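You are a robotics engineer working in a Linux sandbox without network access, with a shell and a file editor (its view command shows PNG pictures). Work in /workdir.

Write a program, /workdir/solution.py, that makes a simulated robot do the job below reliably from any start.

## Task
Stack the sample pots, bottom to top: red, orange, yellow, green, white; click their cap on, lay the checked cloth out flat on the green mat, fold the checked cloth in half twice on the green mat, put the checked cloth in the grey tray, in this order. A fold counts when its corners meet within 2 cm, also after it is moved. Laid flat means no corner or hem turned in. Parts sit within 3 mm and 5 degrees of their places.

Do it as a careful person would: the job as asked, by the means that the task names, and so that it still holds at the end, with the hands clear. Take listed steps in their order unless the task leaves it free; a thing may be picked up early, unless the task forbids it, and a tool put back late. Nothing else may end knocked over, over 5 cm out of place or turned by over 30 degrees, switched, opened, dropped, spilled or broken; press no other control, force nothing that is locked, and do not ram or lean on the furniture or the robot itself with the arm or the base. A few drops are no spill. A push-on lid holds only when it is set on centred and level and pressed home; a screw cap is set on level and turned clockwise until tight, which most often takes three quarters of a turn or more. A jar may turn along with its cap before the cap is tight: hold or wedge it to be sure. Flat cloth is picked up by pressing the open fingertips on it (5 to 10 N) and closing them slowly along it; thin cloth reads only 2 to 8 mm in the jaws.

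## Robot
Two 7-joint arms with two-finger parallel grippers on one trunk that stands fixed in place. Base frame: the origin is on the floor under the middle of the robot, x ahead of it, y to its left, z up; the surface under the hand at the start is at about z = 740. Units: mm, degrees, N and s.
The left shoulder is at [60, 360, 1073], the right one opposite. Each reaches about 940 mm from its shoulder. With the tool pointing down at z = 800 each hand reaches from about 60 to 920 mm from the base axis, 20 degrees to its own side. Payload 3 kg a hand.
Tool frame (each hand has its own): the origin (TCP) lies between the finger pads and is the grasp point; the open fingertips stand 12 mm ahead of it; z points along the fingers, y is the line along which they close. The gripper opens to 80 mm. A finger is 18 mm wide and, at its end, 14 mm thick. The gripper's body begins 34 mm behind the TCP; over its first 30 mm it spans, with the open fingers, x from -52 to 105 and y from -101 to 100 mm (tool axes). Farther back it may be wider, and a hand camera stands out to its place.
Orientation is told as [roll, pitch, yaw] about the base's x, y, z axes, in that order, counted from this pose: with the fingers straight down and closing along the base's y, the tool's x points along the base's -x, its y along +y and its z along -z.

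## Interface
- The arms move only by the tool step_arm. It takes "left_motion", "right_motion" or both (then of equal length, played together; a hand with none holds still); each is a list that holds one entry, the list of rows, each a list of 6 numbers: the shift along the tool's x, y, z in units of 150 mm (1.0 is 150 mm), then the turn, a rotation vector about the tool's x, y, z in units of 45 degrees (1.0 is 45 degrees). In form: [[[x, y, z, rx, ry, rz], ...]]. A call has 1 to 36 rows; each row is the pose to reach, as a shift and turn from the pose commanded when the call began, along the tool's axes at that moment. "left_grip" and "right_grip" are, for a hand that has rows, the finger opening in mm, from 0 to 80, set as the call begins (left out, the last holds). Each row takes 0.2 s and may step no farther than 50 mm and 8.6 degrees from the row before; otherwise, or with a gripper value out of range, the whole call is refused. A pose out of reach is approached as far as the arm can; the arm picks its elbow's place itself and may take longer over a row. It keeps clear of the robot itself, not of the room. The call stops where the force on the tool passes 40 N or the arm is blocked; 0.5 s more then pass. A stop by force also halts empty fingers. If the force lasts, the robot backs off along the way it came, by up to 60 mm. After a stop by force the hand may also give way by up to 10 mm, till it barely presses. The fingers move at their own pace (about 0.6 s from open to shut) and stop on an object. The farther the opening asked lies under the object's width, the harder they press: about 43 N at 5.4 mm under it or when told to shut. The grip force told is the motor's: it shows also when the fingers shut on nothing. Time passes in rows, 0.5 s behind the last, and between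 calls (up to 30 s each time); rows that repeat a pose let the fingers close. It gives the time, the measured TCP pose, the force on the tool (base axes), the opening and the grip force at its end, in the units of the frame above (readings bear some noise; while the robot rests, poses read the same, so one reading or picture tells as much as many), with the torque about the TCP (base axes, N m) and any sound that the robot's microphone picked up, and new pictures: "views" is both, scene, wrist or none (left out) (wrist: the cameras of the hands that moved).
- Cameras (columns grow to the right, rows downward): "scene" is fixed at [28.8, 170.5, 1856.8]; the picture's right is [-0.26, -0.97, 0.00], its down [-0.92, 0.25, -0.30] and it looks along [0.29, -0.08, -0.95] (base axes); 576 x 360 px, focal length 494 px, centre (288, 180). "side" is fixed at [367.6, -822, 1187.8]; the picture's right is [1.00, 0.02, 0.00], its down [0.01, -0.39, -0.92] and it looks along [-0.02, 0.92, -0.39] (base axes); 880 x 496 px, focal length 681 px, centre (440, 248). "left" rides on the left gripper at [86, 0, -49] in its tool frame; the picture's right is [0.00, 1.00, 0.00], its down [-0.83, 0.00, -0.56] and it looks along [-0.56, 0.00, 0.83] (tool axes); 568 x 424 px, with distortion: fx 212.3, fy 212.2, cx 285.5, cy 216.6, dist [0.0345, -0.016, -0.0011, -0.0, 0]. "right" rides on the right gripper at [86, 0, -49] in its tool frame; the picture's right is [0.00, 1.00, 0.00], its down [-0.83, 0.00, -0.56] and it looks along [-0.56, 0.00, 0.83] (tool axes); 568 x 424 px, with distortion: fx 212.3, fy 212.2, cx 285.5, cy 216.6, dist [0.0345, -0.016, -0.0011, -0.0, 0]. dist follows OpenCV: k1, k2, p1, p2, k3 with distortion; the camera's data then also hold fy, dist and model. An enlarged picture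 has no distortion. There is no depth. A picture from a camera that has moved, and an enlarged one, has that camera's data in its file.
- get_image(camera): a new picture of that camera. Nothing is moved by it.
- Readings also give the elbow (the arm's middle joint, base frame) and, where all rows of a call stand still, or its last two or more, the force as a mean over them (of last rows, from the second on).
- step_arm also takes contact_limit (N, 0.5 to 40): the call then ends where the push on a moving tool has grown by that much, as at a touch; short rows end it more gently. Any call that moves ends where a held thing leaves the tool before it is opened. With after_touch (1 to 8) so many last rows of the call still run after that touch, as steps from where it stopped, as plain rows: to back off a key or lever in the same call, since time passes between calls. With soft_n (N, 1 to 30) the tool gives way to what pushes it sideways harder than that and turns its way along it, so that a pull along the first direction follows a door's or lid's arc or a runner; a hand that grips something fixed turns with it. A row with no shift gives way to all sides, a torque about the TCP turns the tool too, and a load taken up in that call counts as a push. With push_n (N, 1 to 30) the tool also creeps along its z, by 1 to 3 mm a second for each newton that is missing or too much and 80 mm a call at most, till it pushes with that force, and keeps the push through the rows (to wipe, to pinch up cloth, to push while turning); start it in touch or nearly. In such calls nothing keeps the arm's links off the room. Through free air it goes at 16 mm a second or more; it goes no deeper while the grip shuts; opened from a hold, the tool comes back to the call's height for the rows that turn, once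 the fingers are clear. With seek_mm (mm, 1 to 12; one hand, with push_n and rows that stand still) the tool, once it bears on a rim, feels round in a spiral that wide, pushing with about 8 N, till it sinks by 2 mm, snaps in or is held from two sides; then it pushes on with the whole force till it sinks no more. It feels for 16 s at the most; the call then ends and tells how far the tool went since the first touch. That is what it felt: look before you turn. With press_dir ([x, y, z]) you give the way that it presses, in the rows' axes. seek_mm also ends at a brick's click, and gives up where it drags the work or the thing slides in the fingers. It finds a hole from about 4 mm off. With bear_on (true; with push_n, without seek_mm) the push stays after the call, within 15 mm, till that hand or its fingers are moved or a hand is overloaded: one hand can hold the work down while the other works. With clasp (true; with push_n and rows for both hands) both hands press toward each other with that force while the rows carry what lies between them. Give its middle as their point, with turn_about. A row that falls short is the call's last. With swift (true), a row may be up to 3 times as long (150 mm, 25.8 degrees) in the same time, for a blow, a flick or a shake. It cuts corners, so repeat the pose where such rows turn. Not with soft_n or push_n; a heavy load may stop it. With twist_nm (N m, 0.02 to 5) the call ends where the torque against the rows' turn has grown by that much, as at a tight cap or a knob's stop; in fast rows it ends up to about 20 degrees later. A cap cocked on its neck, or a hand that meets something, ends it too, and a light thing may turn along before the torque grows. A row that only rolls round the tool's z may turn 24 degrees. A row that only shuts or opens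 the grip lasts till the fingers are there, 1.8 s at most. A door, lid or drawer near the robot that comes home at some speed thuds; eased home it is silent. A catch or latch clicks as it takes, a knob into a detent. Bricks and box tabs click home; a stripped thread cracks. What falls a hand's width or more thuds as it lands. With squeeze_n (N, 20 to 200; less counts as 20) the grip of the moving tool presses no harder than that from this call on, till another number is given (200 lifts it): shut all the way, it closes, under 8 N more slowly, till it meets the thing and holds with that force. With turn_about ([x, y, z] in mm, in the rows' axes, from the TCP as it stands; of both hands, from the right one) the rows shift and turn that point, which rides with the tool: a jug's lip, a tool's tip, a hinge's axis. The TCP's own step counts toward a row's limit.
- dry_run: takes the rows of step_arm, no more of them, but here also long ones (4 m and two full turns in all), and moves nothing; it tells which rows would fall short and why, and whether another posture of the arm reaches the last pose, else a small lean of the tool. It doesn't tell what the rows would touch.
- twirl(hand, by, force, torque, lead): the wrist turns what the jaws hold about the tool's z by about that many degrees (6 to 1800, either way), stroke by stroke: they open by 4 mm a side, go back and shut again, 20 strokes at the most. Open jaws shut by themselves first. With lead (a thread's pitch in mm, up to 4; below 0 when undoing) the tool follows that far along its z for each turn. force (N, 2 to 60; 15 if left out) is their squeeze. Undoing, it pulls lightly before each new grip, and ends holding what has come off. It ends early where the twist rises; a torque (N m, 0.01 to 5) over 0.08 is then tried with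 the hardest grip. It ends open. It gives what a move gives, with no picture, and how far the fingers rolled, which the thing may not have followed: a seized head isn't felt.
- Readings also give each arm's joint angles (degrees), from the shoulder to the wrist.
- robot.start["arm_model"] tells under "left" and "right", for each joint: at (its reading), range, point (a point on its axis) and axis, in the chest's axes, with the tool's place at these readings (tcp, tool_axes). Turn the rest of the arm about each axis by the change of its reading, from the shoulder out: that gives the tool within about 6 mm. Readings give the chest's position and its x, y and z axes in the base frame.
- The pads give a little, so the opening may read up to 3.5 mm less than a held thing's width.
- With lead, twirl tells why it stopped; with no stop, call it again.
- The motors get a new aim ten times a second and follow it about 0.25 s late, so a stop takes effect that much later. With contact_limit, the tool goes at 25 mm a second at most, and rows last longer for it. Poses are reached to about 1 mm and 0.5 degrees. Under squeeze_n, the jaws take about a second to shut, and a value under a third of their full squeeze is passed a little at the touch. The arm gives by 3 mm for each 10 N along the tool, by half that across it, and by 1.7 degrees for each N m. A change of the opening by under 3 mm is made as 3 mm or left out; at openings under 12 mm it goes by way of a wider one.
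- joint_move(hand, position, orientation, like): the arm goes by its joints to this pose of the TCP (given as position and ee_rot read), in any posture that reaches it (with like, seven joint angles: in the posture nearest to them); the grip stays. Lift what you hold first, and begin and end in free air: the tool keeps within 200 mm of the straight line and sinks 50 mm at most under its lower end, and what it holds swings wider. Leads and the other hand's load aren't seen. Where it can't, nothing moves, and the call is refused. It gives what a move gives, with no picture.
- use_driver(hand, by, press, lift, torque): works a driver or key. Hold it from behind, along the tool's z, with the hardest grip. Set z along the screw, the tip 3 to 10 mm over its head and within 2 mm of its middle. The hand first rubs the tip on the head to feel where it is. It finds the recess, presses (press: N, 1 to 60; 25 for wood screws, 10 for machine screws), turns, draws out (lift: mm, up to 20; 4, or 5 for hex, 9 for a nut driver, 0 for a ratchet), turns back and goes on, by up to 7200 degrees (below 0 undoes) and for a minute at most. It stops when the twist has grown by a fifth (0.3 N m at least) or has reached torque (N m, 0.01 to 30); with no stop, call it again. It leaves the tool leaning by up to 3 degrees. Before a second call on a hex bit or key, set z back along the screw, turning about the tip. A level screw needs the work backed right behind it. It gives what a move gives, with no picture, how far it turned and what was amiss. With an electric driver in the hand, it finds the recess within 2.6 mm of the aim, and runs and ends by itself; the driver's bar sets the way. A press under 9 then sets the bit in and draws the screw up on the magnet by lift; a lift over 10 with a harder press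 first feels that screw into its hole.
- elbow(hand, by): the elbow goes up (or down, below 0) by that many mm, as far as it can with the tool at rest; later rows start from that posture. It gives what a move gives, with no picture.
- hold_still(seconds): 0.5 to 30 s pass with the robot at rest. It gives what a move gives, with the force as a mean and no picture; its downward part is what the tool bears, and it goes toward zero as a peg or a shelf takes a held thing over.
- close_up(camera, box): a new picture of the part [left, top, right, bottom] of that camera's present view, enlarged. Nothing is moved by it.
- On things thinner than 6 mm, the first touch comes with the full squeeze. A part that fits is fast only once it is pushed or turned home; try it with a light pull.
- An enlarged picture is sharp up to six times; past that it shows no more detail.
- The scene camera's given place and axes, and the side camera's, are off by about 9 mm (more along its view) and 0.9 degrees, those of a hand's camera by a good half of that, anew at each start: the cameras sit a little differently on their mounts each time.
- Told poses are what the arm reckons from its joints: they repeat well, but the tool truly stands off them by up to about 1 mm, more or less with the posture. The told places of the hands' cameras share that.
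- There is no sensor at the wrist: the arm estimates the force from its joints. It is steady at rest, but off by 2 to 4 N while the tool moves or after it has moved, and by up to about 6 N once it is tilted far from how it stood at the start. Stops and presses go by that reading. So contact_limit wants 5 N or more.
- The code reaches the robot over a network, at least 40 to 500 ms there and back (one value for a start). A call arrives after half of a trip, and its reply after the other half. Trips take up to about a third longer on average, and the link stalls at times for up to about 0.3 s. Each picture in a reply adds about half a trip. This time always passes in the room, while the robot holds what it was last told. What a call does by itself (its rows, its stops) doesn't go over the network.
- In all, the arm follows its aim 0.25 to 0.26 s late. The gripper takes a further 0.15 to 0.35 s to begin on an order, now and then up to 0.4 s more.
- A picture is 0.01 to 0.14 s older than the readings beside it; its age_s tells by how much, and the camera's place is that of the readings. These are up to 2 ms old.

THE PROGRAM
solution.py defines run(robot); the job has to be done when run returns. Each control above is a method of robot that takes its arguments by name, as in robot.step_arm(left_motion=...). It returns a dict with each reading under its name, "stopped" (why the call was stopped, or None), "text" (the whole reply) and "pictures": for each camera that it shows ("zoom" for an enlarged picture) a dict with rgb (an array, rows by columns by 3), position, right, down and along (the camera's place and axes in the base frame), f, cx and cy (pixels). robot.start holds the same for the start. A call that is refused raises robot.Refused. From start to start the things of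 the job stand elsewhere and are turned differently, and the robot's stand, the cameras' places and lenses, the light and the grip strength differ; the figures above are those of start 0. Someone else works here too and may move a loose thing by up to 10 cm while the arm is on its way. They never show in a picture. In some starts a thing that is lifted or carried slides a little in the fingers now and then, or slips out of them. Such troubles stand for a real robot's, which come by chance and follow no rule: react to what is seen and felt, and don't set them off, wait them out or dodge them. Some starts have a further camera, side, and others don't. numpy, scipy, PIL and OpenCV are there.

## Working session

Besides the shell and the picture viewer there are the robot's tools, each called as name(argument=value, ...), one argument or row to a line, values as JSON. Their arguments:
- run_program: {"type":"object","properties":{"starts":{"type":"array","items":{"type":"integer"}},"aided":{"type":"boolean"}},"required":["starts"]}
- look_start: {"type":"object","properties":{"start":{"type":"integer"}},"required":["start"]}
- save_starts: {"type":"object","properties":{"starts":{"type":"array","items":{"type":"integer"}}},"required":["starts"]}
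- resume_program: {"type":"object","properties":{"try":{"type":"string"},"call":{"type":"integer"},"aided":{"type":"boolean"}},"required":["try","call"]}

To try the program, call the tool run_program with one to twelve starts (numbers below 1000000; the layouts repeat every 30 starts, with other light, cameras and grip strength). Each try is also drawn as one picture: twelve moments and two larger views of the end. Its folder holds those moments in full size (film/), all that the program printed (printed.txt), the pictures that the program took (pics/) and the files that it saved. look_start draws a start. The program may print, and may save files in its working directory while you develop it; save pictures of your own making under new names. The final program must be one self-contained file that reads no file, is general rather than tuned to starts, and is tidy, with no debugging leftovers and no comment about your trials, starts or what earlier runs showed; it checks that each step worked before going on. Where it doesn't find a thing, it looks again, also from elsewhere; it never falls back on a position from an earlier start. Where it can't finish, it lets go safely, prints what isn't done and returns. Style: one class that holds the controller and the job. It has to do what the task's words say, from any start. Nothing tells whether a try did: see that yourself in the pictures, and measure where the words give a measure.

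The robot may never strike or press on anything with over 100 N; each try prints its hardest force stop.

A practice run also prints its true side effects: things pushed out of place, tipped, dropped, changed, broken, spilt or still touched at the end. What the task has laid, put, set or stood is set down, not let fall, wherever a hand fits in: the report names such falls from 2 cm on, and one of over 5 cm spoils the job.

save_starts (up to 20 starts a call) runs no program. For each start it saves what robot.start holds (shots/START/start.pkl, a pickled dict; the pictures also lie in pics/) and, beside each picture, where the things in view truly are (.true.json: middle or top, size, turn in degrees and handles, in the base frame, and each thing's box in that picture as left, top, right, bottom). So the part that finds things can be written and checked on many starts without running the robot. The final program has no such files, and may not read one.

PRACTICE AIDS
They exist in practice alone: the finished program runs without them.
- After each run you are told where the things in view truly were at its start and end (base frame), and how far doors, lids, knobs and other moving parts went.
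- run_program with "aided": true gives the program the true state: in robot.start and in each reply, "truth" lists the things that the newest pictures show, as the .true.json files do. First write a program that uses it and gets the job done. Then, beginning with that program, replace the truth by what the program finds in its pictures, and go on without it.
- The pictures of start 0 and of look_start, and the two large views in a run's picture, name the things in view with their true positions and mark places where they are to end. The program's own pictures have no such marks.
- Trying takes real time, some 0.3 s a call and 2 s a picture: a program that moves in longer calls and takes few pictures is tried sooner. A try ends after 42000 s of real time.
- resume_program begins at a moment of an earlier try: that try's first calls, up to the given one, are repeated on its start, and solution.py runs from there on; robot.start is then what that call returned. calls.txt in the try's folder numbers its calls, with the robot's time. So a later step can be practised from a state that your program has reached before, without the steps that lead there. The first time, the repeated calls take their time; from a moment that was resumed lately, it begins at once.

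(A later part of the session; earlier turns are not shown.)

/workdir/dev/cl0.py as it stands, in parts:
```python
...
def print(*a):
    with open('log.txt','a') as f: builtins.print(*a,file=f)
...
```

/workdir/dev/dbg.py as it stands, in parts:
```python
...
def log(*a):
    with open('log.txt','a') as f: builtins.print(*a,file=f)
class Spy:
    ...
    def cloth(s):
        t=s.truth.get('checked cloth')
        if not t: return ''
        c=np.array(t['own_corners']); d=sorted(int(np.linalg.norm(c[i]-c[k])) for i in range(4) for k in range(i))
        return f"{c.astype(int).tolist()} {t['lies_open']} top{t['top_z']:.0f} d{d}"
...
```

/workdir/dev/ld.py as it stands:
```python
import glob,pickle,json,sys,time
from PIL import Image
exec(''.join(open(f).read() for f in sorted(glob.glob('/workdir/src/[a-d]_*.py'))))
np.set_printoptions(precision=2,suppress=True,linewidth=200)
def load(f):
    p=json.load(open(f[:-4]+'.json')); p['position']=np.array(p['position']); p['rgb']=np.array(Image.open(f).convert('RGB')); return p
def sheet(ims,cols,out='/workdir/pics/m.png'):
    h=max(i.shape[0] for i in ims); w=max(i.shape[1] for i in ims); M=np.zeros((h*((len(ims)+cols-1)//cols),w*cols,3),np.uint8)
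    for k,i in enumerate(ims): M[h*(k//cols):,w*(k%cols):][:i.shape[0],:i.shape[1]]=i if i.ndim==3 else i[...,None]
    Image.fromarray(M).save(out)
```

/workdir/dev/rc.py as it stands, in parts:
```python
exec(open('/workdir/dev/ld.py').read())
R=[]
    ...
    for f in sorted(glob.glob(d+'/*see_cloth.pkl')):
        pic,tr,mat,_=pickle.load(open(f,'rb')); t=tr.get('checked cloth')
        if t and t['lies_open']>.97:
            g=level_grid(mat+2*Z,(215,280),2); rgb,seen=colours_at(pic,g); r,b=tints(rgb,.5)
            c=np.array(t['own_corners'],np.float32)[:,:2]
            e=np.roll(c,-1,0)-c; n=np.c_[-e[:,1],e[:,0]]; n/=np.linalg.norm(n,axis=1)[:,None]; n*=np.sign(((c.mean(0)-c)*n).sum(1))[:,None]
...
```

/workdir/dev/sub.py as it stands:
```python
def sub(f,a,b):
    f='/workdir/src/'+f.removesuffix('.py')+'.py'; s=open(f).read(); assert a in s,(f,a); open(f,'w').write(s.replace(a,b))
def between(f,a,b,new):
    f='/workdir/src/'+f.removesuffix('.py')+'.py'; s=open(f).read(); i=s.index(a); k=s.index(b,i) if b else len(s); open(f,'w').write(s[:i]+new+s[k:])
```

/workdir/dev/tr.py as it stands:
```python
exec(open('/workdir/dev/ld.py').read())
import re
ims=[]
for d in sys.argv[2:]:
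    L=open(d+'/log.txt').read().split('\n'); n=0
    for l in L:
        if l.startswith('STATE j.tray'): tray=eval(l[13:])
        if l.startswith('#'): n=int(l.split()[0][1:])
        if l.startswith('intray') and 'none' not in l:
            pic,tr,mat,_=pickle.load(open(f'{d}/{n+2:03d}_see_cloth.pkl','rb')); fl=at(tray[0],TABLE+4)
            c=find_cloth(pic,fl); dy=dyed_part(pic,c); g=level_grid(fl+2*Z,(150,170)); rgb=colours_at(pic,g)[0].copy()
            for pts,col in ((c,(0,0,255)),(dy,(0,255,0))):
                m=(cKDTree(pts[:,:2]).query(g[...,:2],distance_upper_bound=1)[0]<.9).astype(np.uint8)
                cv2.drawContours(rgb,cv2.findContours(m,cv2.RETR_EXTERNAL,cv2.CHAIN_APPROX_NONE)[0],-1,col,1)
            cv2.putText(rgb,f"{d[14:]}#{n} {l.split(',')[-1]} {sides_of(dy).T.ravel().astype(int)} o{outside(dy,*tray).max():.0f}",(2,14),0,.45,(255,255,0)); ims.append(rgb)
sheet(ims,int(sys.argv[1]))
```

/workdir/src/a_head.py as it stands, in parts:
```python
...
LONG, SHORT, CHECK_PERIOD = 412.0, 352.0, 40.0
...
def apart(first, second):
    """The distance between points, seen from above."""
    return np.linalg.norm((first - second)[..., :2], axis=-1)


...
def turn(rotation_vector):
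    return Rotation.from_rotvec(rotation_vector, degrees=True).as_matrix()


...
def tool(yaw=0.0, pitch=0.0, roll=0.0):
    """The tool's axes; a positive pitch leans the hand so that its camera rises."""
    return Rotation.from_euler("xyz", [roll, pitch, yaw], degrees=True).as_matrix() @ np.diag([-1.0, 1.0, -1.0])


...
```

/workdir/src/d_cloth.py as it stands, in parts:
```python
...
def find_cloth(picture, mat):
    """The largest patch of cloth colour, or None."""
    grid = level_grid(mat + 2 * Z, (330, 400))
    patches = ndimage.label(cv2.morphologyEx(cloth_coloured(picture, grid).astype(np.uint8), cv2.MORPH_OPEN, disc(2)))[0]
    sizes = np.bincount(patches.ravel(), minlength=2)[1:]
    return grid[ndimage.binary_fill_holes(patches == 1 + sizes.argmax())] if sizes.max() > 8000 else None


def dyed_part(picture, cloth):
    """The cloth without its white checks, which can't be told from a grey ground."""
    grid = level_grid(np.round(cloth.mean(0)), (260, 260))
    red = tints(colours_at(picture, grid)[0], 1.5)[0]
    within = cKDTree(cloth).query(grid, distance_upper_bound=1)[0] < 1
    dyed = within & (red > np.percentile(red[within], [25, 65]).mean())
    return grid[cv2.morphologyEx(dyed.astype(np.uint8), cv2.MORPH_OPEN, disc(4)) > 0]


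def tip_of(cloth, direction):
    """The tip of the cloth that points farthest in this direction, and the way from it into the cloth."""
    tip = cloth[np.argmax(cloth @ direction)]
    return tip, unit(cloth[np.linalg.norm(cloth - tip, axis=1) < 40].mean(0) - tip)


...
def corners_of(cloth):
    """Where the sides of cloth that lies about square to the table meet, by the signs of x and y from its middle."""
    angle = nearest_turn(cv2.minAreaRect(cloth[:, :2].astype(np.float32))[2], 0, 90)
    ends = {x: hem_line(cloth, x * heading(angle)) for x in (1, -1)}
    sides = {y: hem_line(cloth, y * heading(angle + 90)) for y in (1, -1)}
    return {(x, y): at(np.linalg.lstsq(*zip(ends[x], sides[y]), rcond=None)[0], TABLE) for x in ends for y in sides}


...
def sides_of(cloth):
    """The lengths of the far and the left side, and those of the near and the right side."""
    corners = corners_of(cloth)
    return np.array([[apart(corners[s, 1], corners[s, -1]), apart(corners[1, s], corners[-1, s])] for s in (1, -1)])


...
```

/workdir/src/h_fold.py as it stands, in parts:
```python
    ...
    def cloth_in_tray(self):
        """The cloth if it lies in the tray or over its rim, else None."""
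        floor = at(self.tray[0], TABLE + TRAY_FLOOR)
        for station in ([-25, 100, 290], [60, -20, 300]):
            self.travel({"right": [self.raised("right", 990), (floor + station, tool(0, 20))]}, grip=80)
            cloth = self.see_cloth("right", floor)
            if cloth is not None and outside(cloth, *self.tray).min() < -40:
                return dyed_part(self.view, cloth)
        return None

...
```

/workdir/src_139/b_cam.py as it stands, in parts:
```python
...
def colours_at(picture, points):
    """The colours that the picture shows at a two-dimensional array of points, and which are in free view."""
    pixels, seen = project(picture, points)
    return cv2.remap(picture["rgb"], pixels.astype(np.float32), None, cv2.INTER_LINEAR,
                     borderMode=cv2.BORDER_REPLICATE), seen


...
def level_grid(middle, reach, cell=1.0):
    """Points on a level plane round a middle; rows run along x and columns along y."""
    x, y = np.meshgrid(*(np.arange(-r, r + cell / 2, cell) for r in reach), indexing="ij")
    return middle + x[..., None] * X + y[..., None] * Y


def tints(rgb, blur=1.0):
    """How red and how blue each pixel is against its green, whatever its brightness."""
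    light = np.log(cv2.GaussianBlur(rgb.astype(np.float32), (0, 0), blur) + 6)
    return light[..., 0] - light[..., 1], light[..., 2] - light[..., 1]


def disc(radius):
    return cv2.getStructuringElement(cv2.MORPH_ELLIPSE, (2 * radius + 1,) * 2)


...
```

View /workdir/pics/m.png

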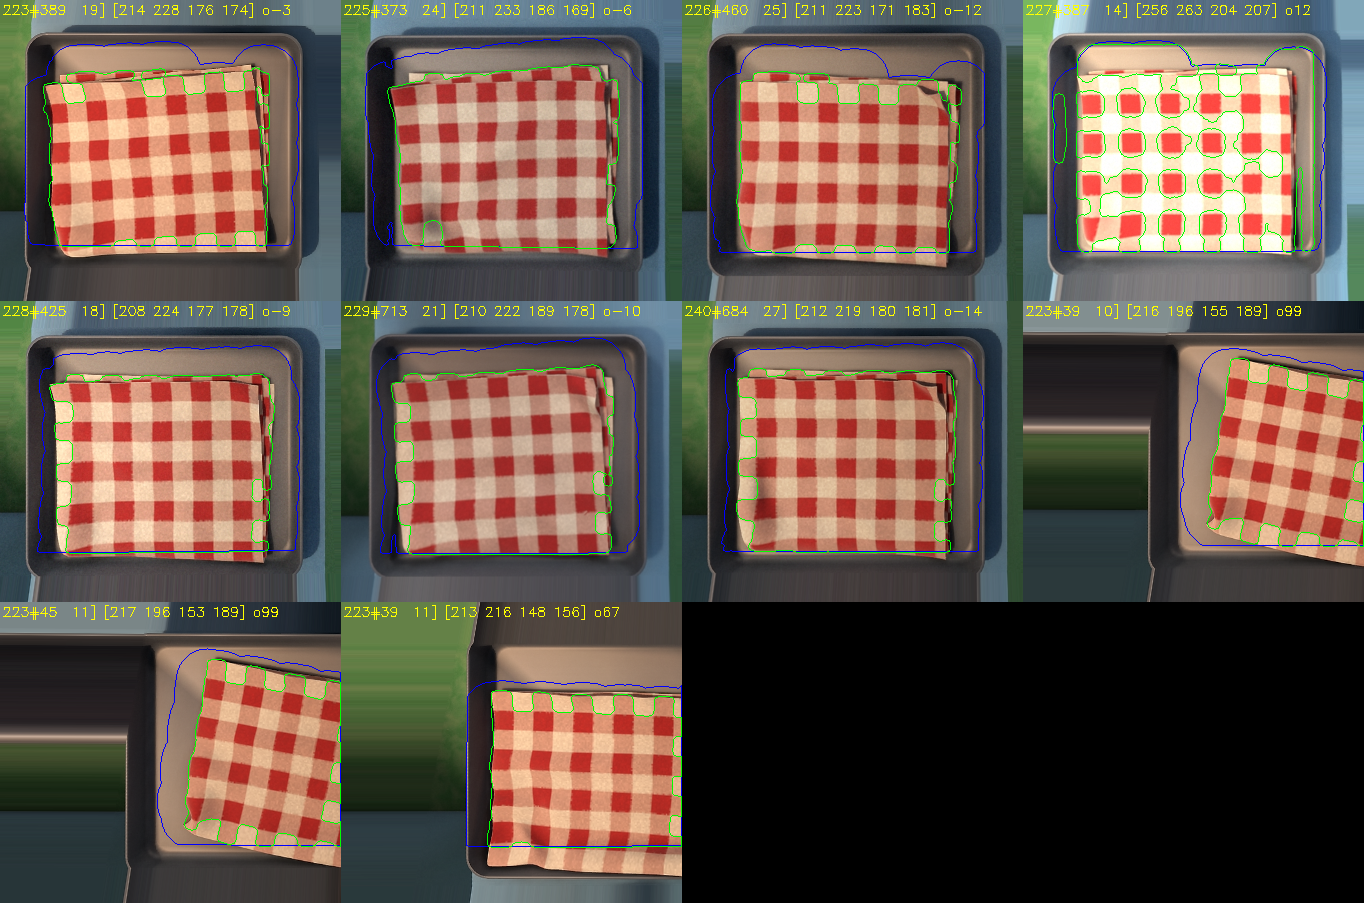

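```bash
cd /workdir; for s in 223 225 226 227 228 229 240 241 242; do echo == $s; grep -E "^(cloth|DO)" runs/145_start$s/log.txt | awk '/DO fold_first/{print prev} {prev=$0} /DO fold_first/{p=1} /DO (shake|take_from)/{p=0} p' | grep -v "DO fold" | sed -E 's/^cloth [0-9.]+ \[[^]]*\] [0-9.]+ \[[^]]*\]//; s/, / /g' | tr '\n' '~' | sed 's/DO \([a-z]*\)[a-z_]*~/\1/g' | tr '~' '\n'; done
```

```text
== 223
 [[298 65 741] [651 67 741] [651 477 744] [298 475 744]] 0.99 top750 d[353 353 410 410 539 542]
 [[283 284 741] [603 433 748] [602 434 750] [286 282 745]] 0.51 top752 d[2 5 350 351 352 353]
 [[346 267 745] [350 268 741] [359 272 741] [352 267 750]] 0.26 top755 d[5 7 9 9 12 14]
smooth [[346 267 745] [350 268 741] [359 272 741] [352 267 749]] 0.26 top755 d[5 7 8 9 11 14]
drag [[313 229 745] [317 231 741] [325 236 741] [319 230 749]] 0.26 top755 d[6 7 8 9 11 14]
put [[488 -65 749] [490 -57 745] [497 -48 745] [495 -64 754]] 0.26 top769 d[8 9 11 12 18 19]
DONE 717.9
== 225
 [[665 49 748] [314 35 745] [286 437 743] [634 461 741]] 0.99 top748 d[348 351 402 413 532 542]
 [[613 404 741] [289 268 743] [284 267 751] [608 399 747]] 0.51 top752 d[9 9 344 349 351 356]
 [[338 262 743] [338 254 748] [349 265 756] [354 264 741]] 0.27 top761 d[9 15 16 17 17 20]
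smooth [[338 262 743] [338 253 745] [348 266 754] [354 264 741]] 0.27 top761 d[9 14 15 16 18 19]
drag [[310 131 743] [311 122 746] [321 135 754] [326 134 741]] 0.27 top761 d[9 13 16 16 18 19]
put [[487 -148 747] [488 -158 751] [503 -150 756] [501 -138 745]] 0.26 top774 d[10 16 17 17 18 24]
== 226
 [[299 58 742] [648 73 754] [635 481 741] [286 461 747]] 1.0 top754 d[349 349 403 408 530 540]
 [[285 295 741] [612 428 741] [609 426 750] [290 288 749]] 0.51 top752 d[9 11 347 349 351 353]
 [[342 263 750] [346 267 748] [354 269 741] [351 258 758]] 0.26 top759 d[6 10 13 14 16 20]
smooth [[342 264 748] [346 268 746] [353 269 741] [351 259 755]] 0.26 top758 d[6 8 12 13 13 17]
drag [[316 228 748] [320 232 746] [327 234 741] [325 223 755]] 0.26 top758 d[6 8 12 13 14 17]
put [[504 -50 755] [507 -42 755] [514 -37 745] [515 -58 760]] 0.26 top769 d[8 13 14 18 19 25]
DONE 801.0
== 227
 [[293 65 741] [643 65 741] [645 475 741] [293 473 745]] 1.0 top748 d[350 352 408 410 537 540]
 [[286 294 741] [612 425 749] [613 425 751] [287 290 746]] 0.51 top751 d[2 6 351 351 352 352]
 [[338 259 747] [342 262 741] [348 265 741] [347 260 753]] 0.26 top753 d[6 7 10 13 13 13]
smooth [[338 259 746] [341 262 741] [348 264 741] [346 260 752]] 0.26 top754 d[6 7 10 11 12 12]
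drag [[316 181 746] [319 184 741] [325 186 741] [324 182 752]] 0.26 top753 d[6 6 10 11 11 12]
put [[492 -102 749] [494 -97 745] [499 -92 745] [500 -101 756]] 0.26 top772 d[6 7 10 12 13 14]
 [[642 49 742] [292 59 744] [292 465 746] [641 459 743]] 1.0 top749 d[349 350 406 410 530 543]
== 228
 [[649 480 741] [298 466 745] [306 59 741] [659 70 748]] 0.99 top748 d[351 353 407 410 535 543]
 [[614 428 743] [292 293 747] [285 294 741] [614 429 741]] 0.51 top751 d[2 9 349 349 355 355]
 [[347 266 741] [346 260 751] [337 261 744] [341 263 743]] 0.26 top755 d[4 7 9 11 11 11]
smooth [[347 266 741] [346 260 751] [337 261 744] [341 263 743]] 0.26 top755 d[4 7 9 11 11 11]
drag [[321 235 741] [321 229 751] [312 230 744] [316 232 743]] 0.26 top755 d[4 6 9 10 11 11]
put [[505 -42 745] [506 -57 755] [496 -55 748] [499 -48 748]] 0.27 top770 d[7 9 12 13 16 18]
DONE 801.8
== 229
 [[639 559 741] [295 545 747] [305 141 752] [652 152 752]] 0.99 top752 d[344 347 404 407 530 535]
 [[605 496 743] [292 357 751] [284 360 741] [610 498 741]] 0.51 top752 d[5 13 342 348 348 354]
 [[350 341 745] [347 330 759] [336 333 747] [341 335 745]] 0.26 top759 d[5 10 16 16 16 18]
smooth [[350 341 744] [345 331 756] [336 333 744] [340 335 742]] 0.26 top756 d[4 11 15 15 16 16]
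drag [[328 332 744] [324 322 756] [315 324 744] [318 325 742]] 0.26 top756 d[3 12 15 15 15 16]
put [[500 52 749] [500 34 760] [489 36 752] [491 42 750]] 0.26 top771 d[6 13 13 15 19 21]
DONE 1291.5
== 240
 [[663 476 743] [313 466 751] [304 69 746] [653 63 747]] 1.0 top751 d[349 350 397 413 527 542]
 [[609 428 750] [293 282 755] [283 287 741] [607 427 746]] 0.51 top755 d[4 17 345 348 352 355]
 [[349 268 741] [350 255 760] [338 262 750] [344 262 745]] 0.26 top760 d[7 8 15 17 17 23]
smooth [[349 268 741] [349 256 758] [338 262 746] [344 262 742]] 0.26 top758 d[7 7 13 17 17 20]
drag [[325 234 741] [326 222 758] [315 227 746] [321 228 742]] 0.26 top758 d[7 7 13 17 17 20]
put [[501 -41 745] [505 -61 763] [493 -52 754] [496 -48 749]] 0.26 top770 d[7 9 16 17 21 27]
DONE 1227.3
== 241
 [[315 63 741] [667 75 741] [649 487 749] [307 453 745]] 0.98 top758 d[343 352 390 412 522 539]
 [[284 276 741] [602 425 745] [613 427 753] [299 287 748]] 0.51 top759 d[13 19 332 343 351 362]
 [[342 265 744] [347 263 741] [355 270 741] [369 268 752]] 0.27 top767 d[6 10 14 17 25 28]
 [[290 468 741] [636 464 758] [648 68 741] [300 57 746]] 1.0 top758 d[346 348 396 411 527 536]
 [[283 288 750] [607 413 760] [609 422 741] [287 291 742]] 0.51 top760 d[9 21 342 347 347 352]
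== 242
 [[293 470 743] [643 456 754] [633 50 750] [293 62 741]] 0.99 top754 d[340 350 406 408 527 540]
 [[284 288 754] [606 417 759] [608 429 741] [291 291 750]] 0.51 top759 d[8 21 339 345 346 353]
 [[407 156 741] [479 119 741] [385 132 747] [429 210 741]] 0.18 top797 d[33 58 80 89 95 103]
```

```bash
cd /workdir; cat > dev/sv.py <<'E'
exec(open('/workdir/dev/ld.py').read())
ims=[]
for f in sorted(sum((glob.glob(a) for a in sys.argv[2:]),[])):
    pic,tr,mat,_=pickle.load(open(f,'rb')); c=np.array(tr['checked cloth']['own_corners'])
    g=level_grid(c.mean(0)+[12,-12,0],(45,45),.27); rgb=colours_at(pic,g)[0].copy()
    for p in c:
        q=pic['position']+(p-pic['position'])*(g[0,0,2]-pic['position'][2])/(p[2]-pic['position'][2])
        cv2.circle(rgb,(int((q[1]-g[0,0,1])/.27),int((q[0]-g[0,0,0])/.27)),3,(0,255,255) if p[2]==c[:,2].max() else (0,0,255),-1)
    cv2.putText(rgb,f"{f[14:21]} m{np.linalg.norm(c-c[:,None],axis=2).max():.0f} {(pic['position']-c.mean(0)).astype(int)}",(2,14),0,.45,(255,255,0)); ims.append(rgb)
sheet(ims,int(sys.argv[1]))
E
python3 dev/sv.py 4 'runs/145*/*second_view.pkl'
```

```text
(no output)
```

View /workdir/pics/m.png

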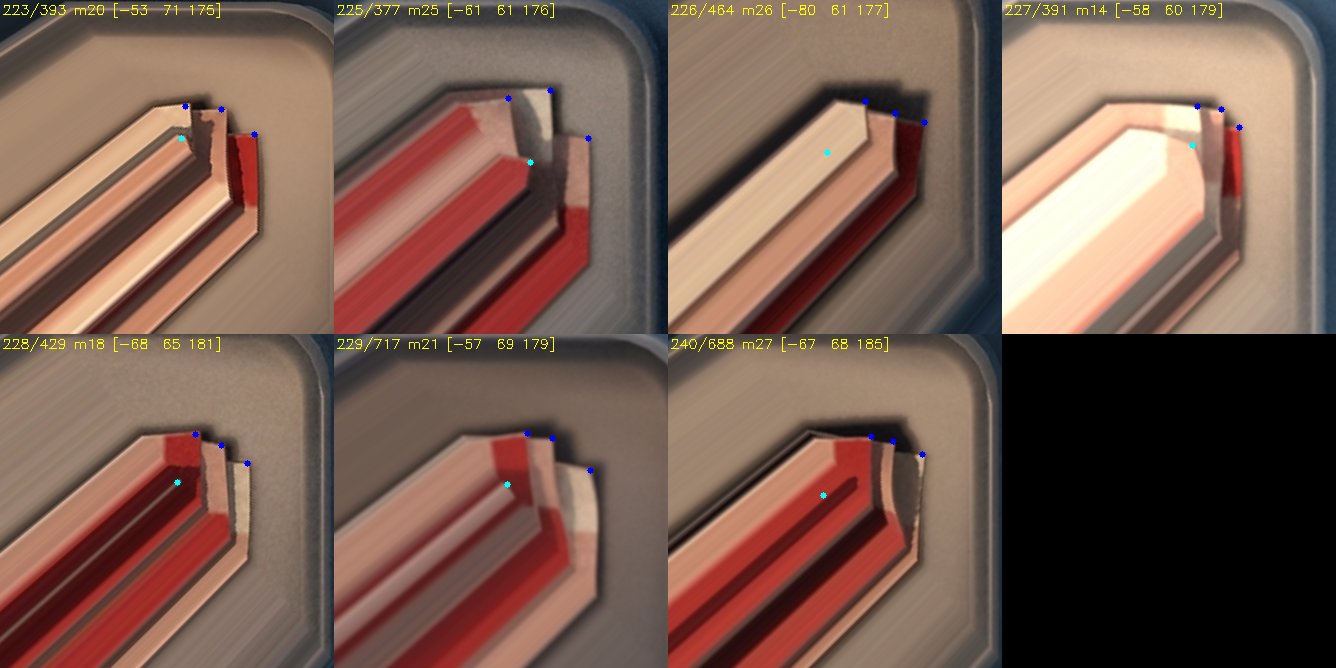

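```bash
cd /workdir; cat > dev/dd.py <<'E'
exec(open('/workdir/dev/ld.py').read())
ims=[]
for d in sys.argv[2:]:
    n=0
    for l in open(d+'/log.txt'):
        if l.startswith('#'): n=int(l.split()[0][1:])
        if l.startswith('DO fold_first'):
            pic,tr,mat,_=pickle.load(open(f'{d}/{n+2:03d}_see_cloth.pkl','rb')); T=np.array(tr['checked cloth']['own_corners'])
            c=find_cloth(pic,mat); K=corners_of(c); o=[]
            for s in ((-1,1),(-1,-1),(1,1),(1,-1)):
                t=T[apart(T,K[s]).argmin()]; o.append(f"{apart(c,K[s]).min():4.1f}{((t-K[s])*[-s[0],-s[1],1]).round().astype(int)}".ljust(16))
            print(d[5:],n,*o,sides_of(c).T.ravel().round())
            g=level_grid(K[-1,1]+[35,-35,2],(50,50),.5); im=colours_at(pic,g)[0].copy(); cv2.putText(im,d[14:]+' '+o[0],(2,12),0,.4,(255,255,0)); ims.append(im)
sheet(ims,int(sys.argv[1]))
E
python3 dev/dd.py 7 runs/121* runs/145*
```

```text
121_start195 253  3.9[3 5 1]       5.4[4 4 2]       6.0[0 7 1]       8.6[6 4 2]      [422. 416. 353. 360.]
121_start195 574  5.4[6 7 4]       5.1[1 3 1]       1.9[0 5 5]       3.7[4 3 8]      [419. 420. 356. 357.]
121_start196 353  8.1[ 7 10  8]    5.3[1 4 1]       6.2[ 2 13 13]    5.4[4 3 1]      [419. 419. 357. 357.]
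121_start197 302  5.4[1 5 2]       3.9[-2  4  1]    4.5[-1  5  1]    8.6[6 7 1]      [418. 412. 357. 353.]
121_start197 633  6.5[5 6 5]       6.1[-1  7  1]    5.1[4 2 1]       8.0[6 5 2]      [418. 419. 359. 356.]
121_start199 356  6.7[2 6 3]       4.9[0 4 1]       1.1[ 2  5 11]   10.9[12 12  1]   [419. 418. 354. 357.]
121_start199 609  8.8[5 6 1]       5.8[3 7 5]       4.1[-1  6  2]    2.6[2 3 4]      [418. 419. 354. 356.]
121_start210 464  4.2[12  5 17]    2.6[-1  3  1]    7.9[1 6 1]       5.0[7 7 9]      [419. 415. 355. 355.]
121_start211 285 10.0[ 7 13  4]    3.6[1 0 1]       4.2[ 5  9 11]    5.6[6 7 6]      [422. 410. 356. 358.]
121_start213 351  4.4[-1  5  1]    6.1[3 6 5]       8.5[7 8 5]       6.8[4 5 2]      [420. 418. 355. 358.]
121_start214 264  1.1[2 2 6]      10.2[5 9 1]       7.4[7 2 1]       3.0[2 2 1]      [421. 418. 357. 357.]
121_start215 237  3.8[2 5 3]       4.7[2 6 5]       4.8[3 5 1]       5.3[7 7 7]      [421. 414. 354. 359.]
121_start215 661  6.8[4 8 5]       8.5[3 6 1]       3.6[3 7 8]       6.7[5 4 1]      [419. 417. 355. 358.]
121_start217 333  6.1[5 9 8]       2.7[3 2 6]       6.4[2 7 1]       6.2[ 9  8 10]   [420. 418. 356. 359.]
121_start218 223  7.0[ 0 10  4]    0.6[ 0 -1 14]    6.2[10  5 10]    4.7[4 2 1]      [420. 410. 361. 343.]
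121_start218 582  4.9[2 5 1]       4.5[5 7 5]      10.8[12  8 11]    5.2[2 8 3]      [422. 417. 360. 358.]
121_start221 313 11.2[ 8 11  2]    2.3[-3  3  1]    3.9[3 5 3]       4.3[ 5 14 13]   [425. 414. 360. 349.]
121_start221 692  6.3[ 8 12 19]    5.4[4 3 1]       8.3[7 7 3]       8.0[8 9 5]      [422. 417. 359. 358.]
145_start222 612 11.5[ 6 14  3]    0.3[-3  3  6]    2.7[4 4 6]       6.0[6 7 9]      [419. 416. 359. 355.]
145_start223 255  5.5[4 5 4]       5.2[0 3 1]       1.1[1 3 4]       6.6[4 7 1]      [420. 419. 358. 357.]
145_start225 240  2.9[3 2 3]       6.7[3 7 5]       5.8[1 5 1]       5.4[7 2 8]      [421. 412. 353. 362.]
145_start226 328  7.0[ 4 10  7]    5.5[1 5 2]       6.8[6 5 1]       3.9[ 9  8 14]   [421. 418. 360. 359.]
145_start227 255  5.0[4 6 5]       5.2[3 3 1]       4.5[2 4 1]       6.6[4 6 1]      [420. 417. 358. 357.]
145_start227 639  1.5[3 4 6]       6.2[3 7 4]      10.1[6 9 3]       5.0[3 3 2]      [422. 417. 358. 356.]
145_start228 293  5.7[6 5 5]       4.5[0 4 1]       2.1[-1  2  1]    4.7[5 5 8]      [418. 416. 356. 358.]
145_start229 581  6.6[6 6 7]       1.0[ 3  7 12]    9.2[8 4 1]       5.1[ 7 10 12]   [421. 418. 358. 357.]
145_start240 552  5.0[ 4  9 11]    1.5[-2  4  6]    6.4[6 3 3]       4.4[7 6 7]      [422. 410. 360. 354.]
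145_start241 305  9.4[10  9  5]    6.4[1 5 1]       3.7[5 3 9]       7.1[4 5 1]      [420. 405. 359. 358.]
145_start241 555  3.6[-1  3  1]    7.6[8 7 6]       8.9[11 11 18]    7.4[3 9 1]      [416. 421. 356. 359.]
145_start242 471  3.2[-3  4  3]   10.2[8 6 1]       5.6[ 6  8 14]    6.3[11  2 10]   [416. 417. 353. 358.]
```

View /workdir/pics/m.png

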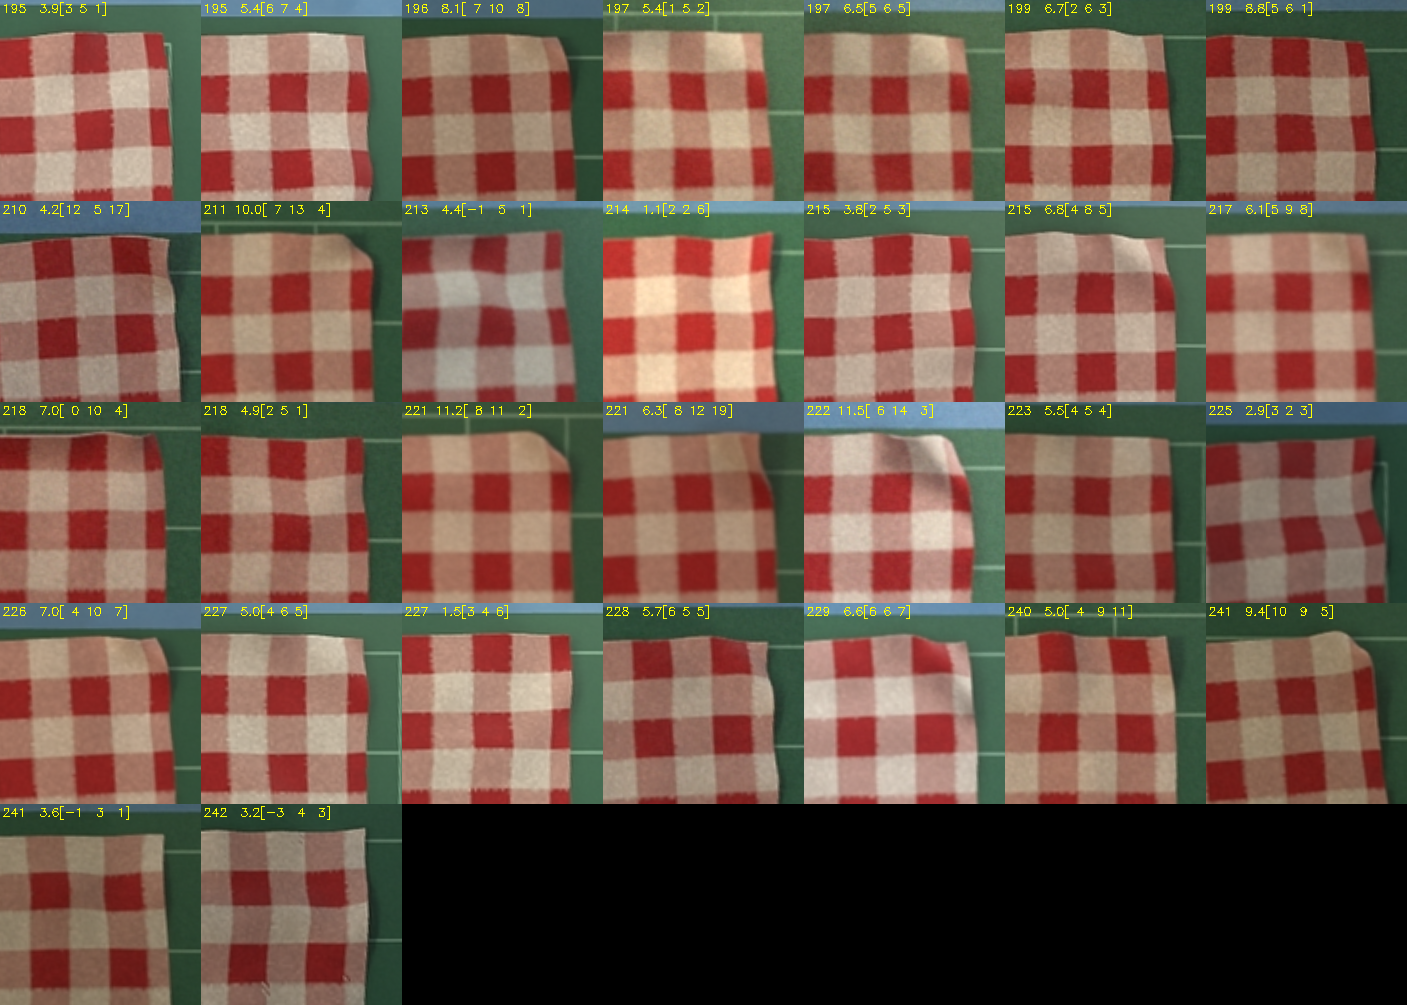

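```bash
cd /workdir; python3 - <<'E'
exec(open('dev/sub.py').read())
between('d_cloth','def dyed_part','def tip_of','''def dyed_part(picture, cloth, angle):
    """The checks that are redder than their neighbours along the nearest edge; others may look like a grey ground."""
    offsets = level_grid(0 * Z, (260, 260))
    grid = cloth.mean(0) + offsets @ turn(angle * Z).T
    red = tints(colours_at(picture, grid)[0], 1.5)[0]
    beside = [np.maximum(np.roll(red, 20, axis), np.roll(red, -20, axis)) for axis in (0, 1)]
    dyed = red > 0.09 + np.where(np.abs(offsets) @ (Y - X) > (LONG - SHORT) / 4, *beside)
    within = cKDTree(cloth).query(grid, distance_upper_bound=1)[0] < 1
    return grid[cv2.morphologyEx((dyed & within).astype(np.uint8), cv2.MORPH_OPEN, disc(2)) > 0]


''')
sub('h_fold','return dyed_part(self.view, cloth)','return dyed_part(self.view, cloth, self.tray[1])')
sub('h_fold','(floor + station, tool(0, 20))','(floor + station, tool(0, 15))')
E
sed -i 's/dyed_part(pic,c)/dyed_part(pic,c,tray[1])/; s/ o{outside(dy,\*tray).max():.0f}/ o{outside(dy,*tray).max():.0f} {len(dy)\/sides_of(dy).mean(0).prod():.2f}/; s/0,.45,/0,.42,/' dev/tr.py; python3 dev/tr.py 4 runs/145* runs/121*
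```

```text
(no output)
```

View /workdir/pics/m.png

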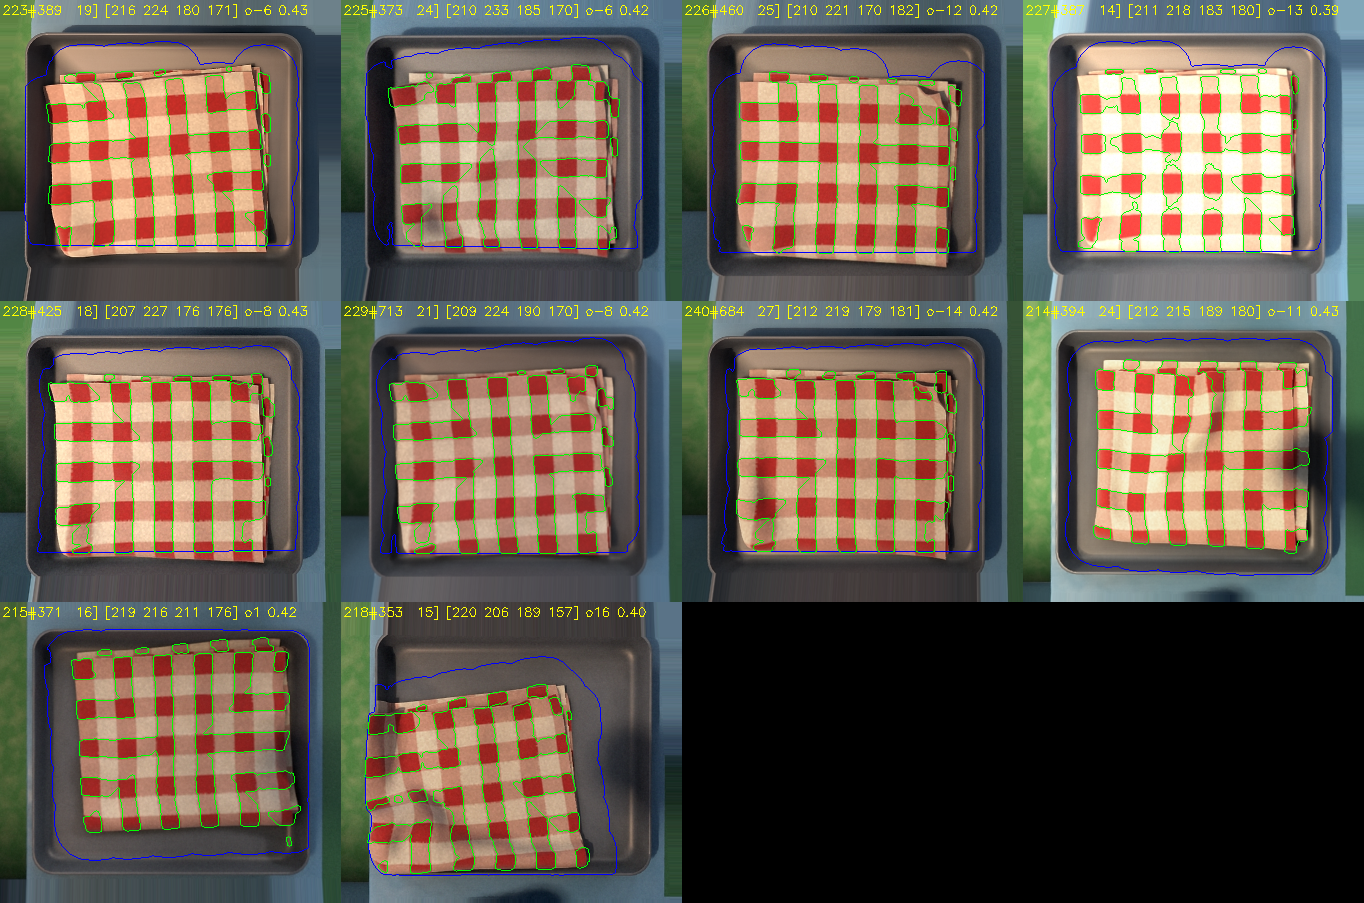

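```bash
cd /workdir; for f in $(grep -l -E "(take_part|carry_part|lower_part|sight)<.*left the tool" runs/*/log.txt); do echo $f; grep -E "(take_part|carry_part|lower_part|sight)<.*left the tool" $f | cut -c1-110; grep -m1 -E "GIVEUP|DO fold_cloth" $f; done; ls runs/064_start137 | grep -v pkl; grep -c . runs/064_start137/printed.txt; grep -l "click True" runs/*/log.txt | wc -l;  grep -l "take_part" runs/*/log.txt | wc -l; for f in $(grep -l "take_part" runs/*/log.txt); do sed '/DO fold_cloth/q' $f | grep SETBACK | sort | uniq -c | sed "s#^#$f#"; done
```

```text
runs/052_start45/log.txt
#78 131.0 take_part<add_part r[ 390.1 -213.3  824.4] [ 0.   0.1 -0.2] F0.0 o41.9 g0 j3=17 stopped in row 4 (ri
DO fold_cloth
runs/060_start100/log.txt
#70 122.5 take_part<add_part r[ 394.8 -326.5  823.8] [  0.   -0.4 -30. ] F-2.1 o16.5 g0 j3=1 stopped in row 4 
DO fold_cloth
runs/060_start90/log.txt
#96 207.2 carry_part<add_part r[ 475.8 -121.2  824.1] [  0.3   0.1 -25.7] F0.7 o0.0 g28 j3=12 stopped in row 7
DO fold_cloth
runs/060_start95/log.txt
#113 196.1 carry_part<add_part r[ 408.6 -156.6  809.5] [ -0.1   0.1 -13.1] F-0.4 o0.0 g15 j3=13 stopped in row
DO fold_cloth
runs/060_start96/log.txt
#84 159.4 take_part<add_part r[412.5 -86.2 823.3] [-0.1 -0.1  0.2] F0.1 o41.2 g0 j3=13 stopped in row 4 (right
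DO fold_cloth
runs/060_start97/log.txt
#61 108.9 carry_part<add_part r[ 530.7 -121.2  823.3] [  0.   0. -16.] F-1.5 o0.0 g15 j3=-2 stopped in row 7 (
DO fold_cloth
runs/060_start98/log.txt
#94 186.6 take_part<add_part r[302.2  37.9 823.7] [ 0.1 -0.1  0.1] F-2.2 o20.8 g0 j3=12 stopped in row 4 (righ
DO fold_cloth
runs/061_start103/log.txt
#28 49.8 take_part<add_part r[399.5 -21.6 824.3] [ 0.1  0.  -0.1] F1.3 o0.0 g16 j3=-8 stopped in row 4 (right 
DO fold_cloth
runs/061_start121/log.txt
#95 160.3 take_part<add_part r[303.4 -26.1 822.5] [  0.3   0.2 -29.9] F1.9 o0.0 g25 j3=26 stopped in row 4 (ri
DO fold_cloth
runs/062_start128/log.txt
#29 60.0 carry_part<add_part r[555.1 -99.9 824.4] [ -0.2   0.3 -32.3] F1.0 o0.0 g26 j3=-14 stopped in row 8 (r
GIVEUP the red part could not be stacked
runs/062_start130/log.txt
#37 69.5 take_part<add_part r[ 353.2 -180.3  823.9] [0.  0.1 0. ] F-0.5 o0.0 g15 j3=-3 stopped in row 4 (right
runs/064_start129/log.txt
#28 50.9 take_part<add_part r[384.4  20.3 824.6] [ 0.1  0.1 -0.2] F-0.5 o41.0 g0 j3=-2 stopped in row 4 (right
#54 99.3 carry_part<add_part r[ 664.  -166.5  859.7] [  0.    0.3 -50.2] F-0.5 o0.0 g20 j3=-16 stopped in row 
#66 119.0 take_part<add_part r[ 649.3 -167.2  826. ] [0.  0.  0.1] F-0.1 o0.0 g24 j3=-12 stopped in row 4 (rig
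DO fold_cloth
runs/064_start137/log.txt
#62 122.0 carry_part<add_part r[ 510.3 -263.3  823.8] [ -0.1  -0.2 -22.4] F-0.3 o0.0 g20 j3=12 stopped in row 
#89 168.2 take_part<add_part r[389.4 -75.9 824.1] [ 0.3  0.  -0.2] F-1.8 o40.8 g0 j3=18 stopped in row 4 (righ
#100 185.9 carry_part<add_part r[ 481.8 -138.4  824.3] [ -0.2   0.  -17.4] F-1.1 o0.0 g21 j3=7 stopped in row 
#303 588.1 take_part<add_part r[ 572.5 -199.3  827.7] [-0.1 -0.1  0.1] F-1.9 o41.8 g0 j3=-21 stopped in row 4 
GIVEUP the green part could not be stacked
runs/064_start138/log.txt
#79 138.3 carry_part<add_part r[ 640.6 -216.6  838.6] [  0.1   0.  -50.1] F-1.0 o0.0 g20 j3=4 stopped in row 1
GIVEUP the green part could not be stacked
runs/113_start190/log.txt
#61 115.2 take_part<add_part r[ 396.9 -328.5  824.3] [  0.2   0.  -29.9] F-0.5 o42.0 g0 j3=7 stopped in row 4 
DO fold_cloth
runs/113_start191/log.txt
#103 180.5 carry_part<add_part r[450.5   0.7 824.1] [  0.2   0.2 -12.3] F0.2 o40.7 g0 j3=2 stopped in row 6 (r
DO fold_cloth
runs/121_start218/log.txt
#112 176.7 carry_part<add_part r[ 458.  -107.1  809.3] [ -0.3  -0.1 -23.5] F-0.2 o0.0 g23 j3=5 stopped in row 
DO fold_cloth
runs/145_start228/log.txt
#43 76.7 take_part<add_part r[ 300.7 -276.1  823.4] [ 0.2  0.1 -0.2] F0.4 o0.0 g9 j3=88 stopped in row 4 (righ
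DO fold_cloth
runs/145_start240/log.txt
#79 132.2 carry_part<add_part r[ 392.7 -165.4  823.6] [-0.1  0.1 -0.6] F0.8 o0.0 g14 j3=16 stopped in row 1 (r
DO fold_cloth
calls.txt
film
film.png
log.txt
pics
printed.txt
solution.py
1
82
106
runs/025_start11/log.txt      1 SETBACK the cap part is not in the jaws
runs/026_start18/log.txt      4 SETBACK the cap part did not settle in its seat
runs/026_start18/log.txt      1 SETBACK the orange part is not where it was
runs/026_start5/log.txt      2 SETBACK not all loose pots were found
runs/026_start5/log.txt      1 SETBACK the red part is not in the jaws
runs/052_start31/log.txt      9 SETBACK not all loose pots were found
runs/052_start31/log.txt      1 SETBACK stopped in row 3 (right hand): the force on the tool passed its limit at 40 N (the readings are from after the stop); the commanded pose is now the measured one
runs/052_start32/log.txt      9 SETBACK not all loose pots were found
runs/052_start32/log.txt      1 SETBACK the cap part is not where it was
runs/052_start37/log.txt      1 SETBACK the cap part did not settle in its seat
runs/052_start40/log.txt      1 SETBACK the cap part did not settle in its seat
runs/052_start45/log.txt      1 SETBACK stopped in row 4 (right hand): the held thing left the tool; the commanded pose is now the measured one
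runs/060_start100/log.txt      1 SETBACK stopped in row 4 (right hand): the held thing left the tool; the commanded pose is now the measured one
runs/060_start100/log.txt      1 SETBACK the orange part is not in the jaws
runs/060_start90/log.txt      1 SETBACK stopped in row 7 (right hand): the held thing left the tool; the commanded pose is now the measured one
runs/060_start95/log.txt      1 SETBACK stopped in row 3 (right hand): the held thing left the tool; the commanded pose is now the measured one
runs/060_start96/log.txt      1 SETBACK stopped in row 4 (right hand): the held thing left the tool; the commanded pose is now the measured one
runs/060_start96/log.txt      1 SETBACK the green part is not where it was
runs/060_start97/log.txt      1 SETBACK stopped in row 7 (right hand): the held thing left the tool; the commanded pose is now the measured one
runs/060_start98/log.txt      1 SETBACK stopped in row 4 (right hand): the held thing left the tool; the commanded pose is now the measured one
runs/060_start99/log.txt      1 SETBACK the orange part did not settle in its seat
runs/061_start103/log.txt      1 SETBACK stopped in row 4 (right hand): the held thing left the tool; the commanded pose is now the measured one
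runs/061_start103/log.txt      1 SETBACK the yellow part is not in the jaws
runs/061_start104/log.txt      1 SETBACK the red part is not in the jaws
runs/061_start106/log.txt      7 SETBACK not all loose pots were found
runs/061_start106/log.txt      2 SETBACK the cap part did not settle in its seat
runs/061_start106/log.txt      1 SETBACK the red part is not in the jaws
runs/061_start106/log.txt      1 SETBACK the topmost part is not where it was
runs/061_start107/log.txt      1 SETBACK the orange part is not in the jaws
runs/061_start108/log.txt      1 SETBACK the white part did not settle in its seat
runs/061_start109/log.txt      1 SETBACK the red part is not where it was
runs/061_start121/log.txt      1 SETBACK stopped in row 4 (right hand): the held thing left the tool; the commanded pose is now the measured one
runs/061_start122/log.txt      1 SETBACK stopped in row 4 (right hand): the force on the tool changed by as much as was asked; the commanded pose now lies on the row's line, as far along as the tool got
runs/061_start127/log.txt      2 SETBACK the cap part did not settle in its seat
runs/062_start128/log.txt     17 SETBACK not all loose pots were found
runs/062_start128/log.txt      1 SETBACK stopped in row 8 (right hand): the held thing left the tool; the commanded pose is now the measured one
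runs/062_start130/log.txt      1 SETBACK stopped in row 4 (right hand): the held thing left the tool; the commanded pose is now the measured one
runs/062_start130/log.txt      1 SETBACK the red part is not in the jaws
runs/063_start124/log.txt      1 SETBACK the orange part is not in the jaws
runs/064_start126/log.txt      1 SETBACK the red part is not where it was
runs/064_start129/log.txt      1 SETBACK stopped in row 14 (right hand): the held thing left the tool; the commanded pose is now the measured one
runs/064_start129/log.txt      2 SETBACK stopped in row 4 (right hand): the held thing left the tool; the commanded pose is now the measured one
runs/064_start130/log.txt      1 SETBACK the cap part did not sink into its seat
runs/064_start132/log.txt      1 SETBACK the yellow part is not where it was
runs/064_start137/log.txt      1 SETBACK not all loose pots were found
runs/064_start137/log.txt      3 SETBACK stopped in row 4 (right hand): the held thing left the tool; the commanded pose is now the measured one
runs/064_start137/log.txt      1 SETBACK stopped in row 5 (right hand): the held thing left the tool; the commanded pose is now the measured one
runs/064_start137/log.txt      9 SETBACK the green part did not sink into its seat
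runs/064_start137/log.txt      1 SETBACK the green part is not in the jaws
runs/064_start138/log.txt     14 SETBACK not all loose pots were found
runs/064_start138/log.txt      1 SETBACK stopped in row 11 (right hand): the held thing left the tool; the commanded pose is now the measured one
runs/113_start184/log.txt      1 SETBACK the cap part did not sink into its seat
runs/113_start184/log.txt      1 SETBACK the orange part is not in the jaws
runs/113_start184/log.txt      1 SETBACK the red part is not where it was
runs/113_start190/log.txt      1 SETBACK stopped in row 4 (right hand): the held thing left the tool; the commanded pose is now the measured one
runs/113_start190/log.txt      2 SETBACK the cap part did not sink into its seat
runs/113_start190/log.txt      1 SETBACK the cap part is not in the jaws
runs/113_start191/log.txt      1 SETBACK stopped in row 4 (right hand): the force on the tool changed by as much as was asked; the commanded pose now lies on the row's line, as far along as the tool got
runs/113_start191/log.txt      1 SETBACK stopped in row 6 (right hand): the held thing left the tool; the commanded pose is now the measured one
runs/121_start214/log.txt      1 SETBACK the orange part is not in the jaws
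runs/121_start218/log.txt      1 SETBACK stopped in row 6 (right hand): the held thing left the tool; the commanded pose is now the measured one
runs/145_start224/log.txt      1 SETBACK the white part is not in the jaws
runs/145_start228/log.txt      1 SETBACK stopped in row 4 (right hand): the held thing left the tool; the commanded pose is now the measured one
runs/145_start228/log.txt      1 SETBACK the white part did not sink into its seat
runs/145_start240/log.txt      1 SETBACK stopped in row 1 (right hand): the held thing left the tool; the commanded pose is now the measured one
runs/145_start242/log.txt      1 SETBACK stopped in row 7 (right hand): the force on the tool changed by as much as was asked; the commanded pose now lies on the row's line, as far along as the tool got
runs/145_start243/log.txt     17 SETBACK the orange part is not in the jaws
```

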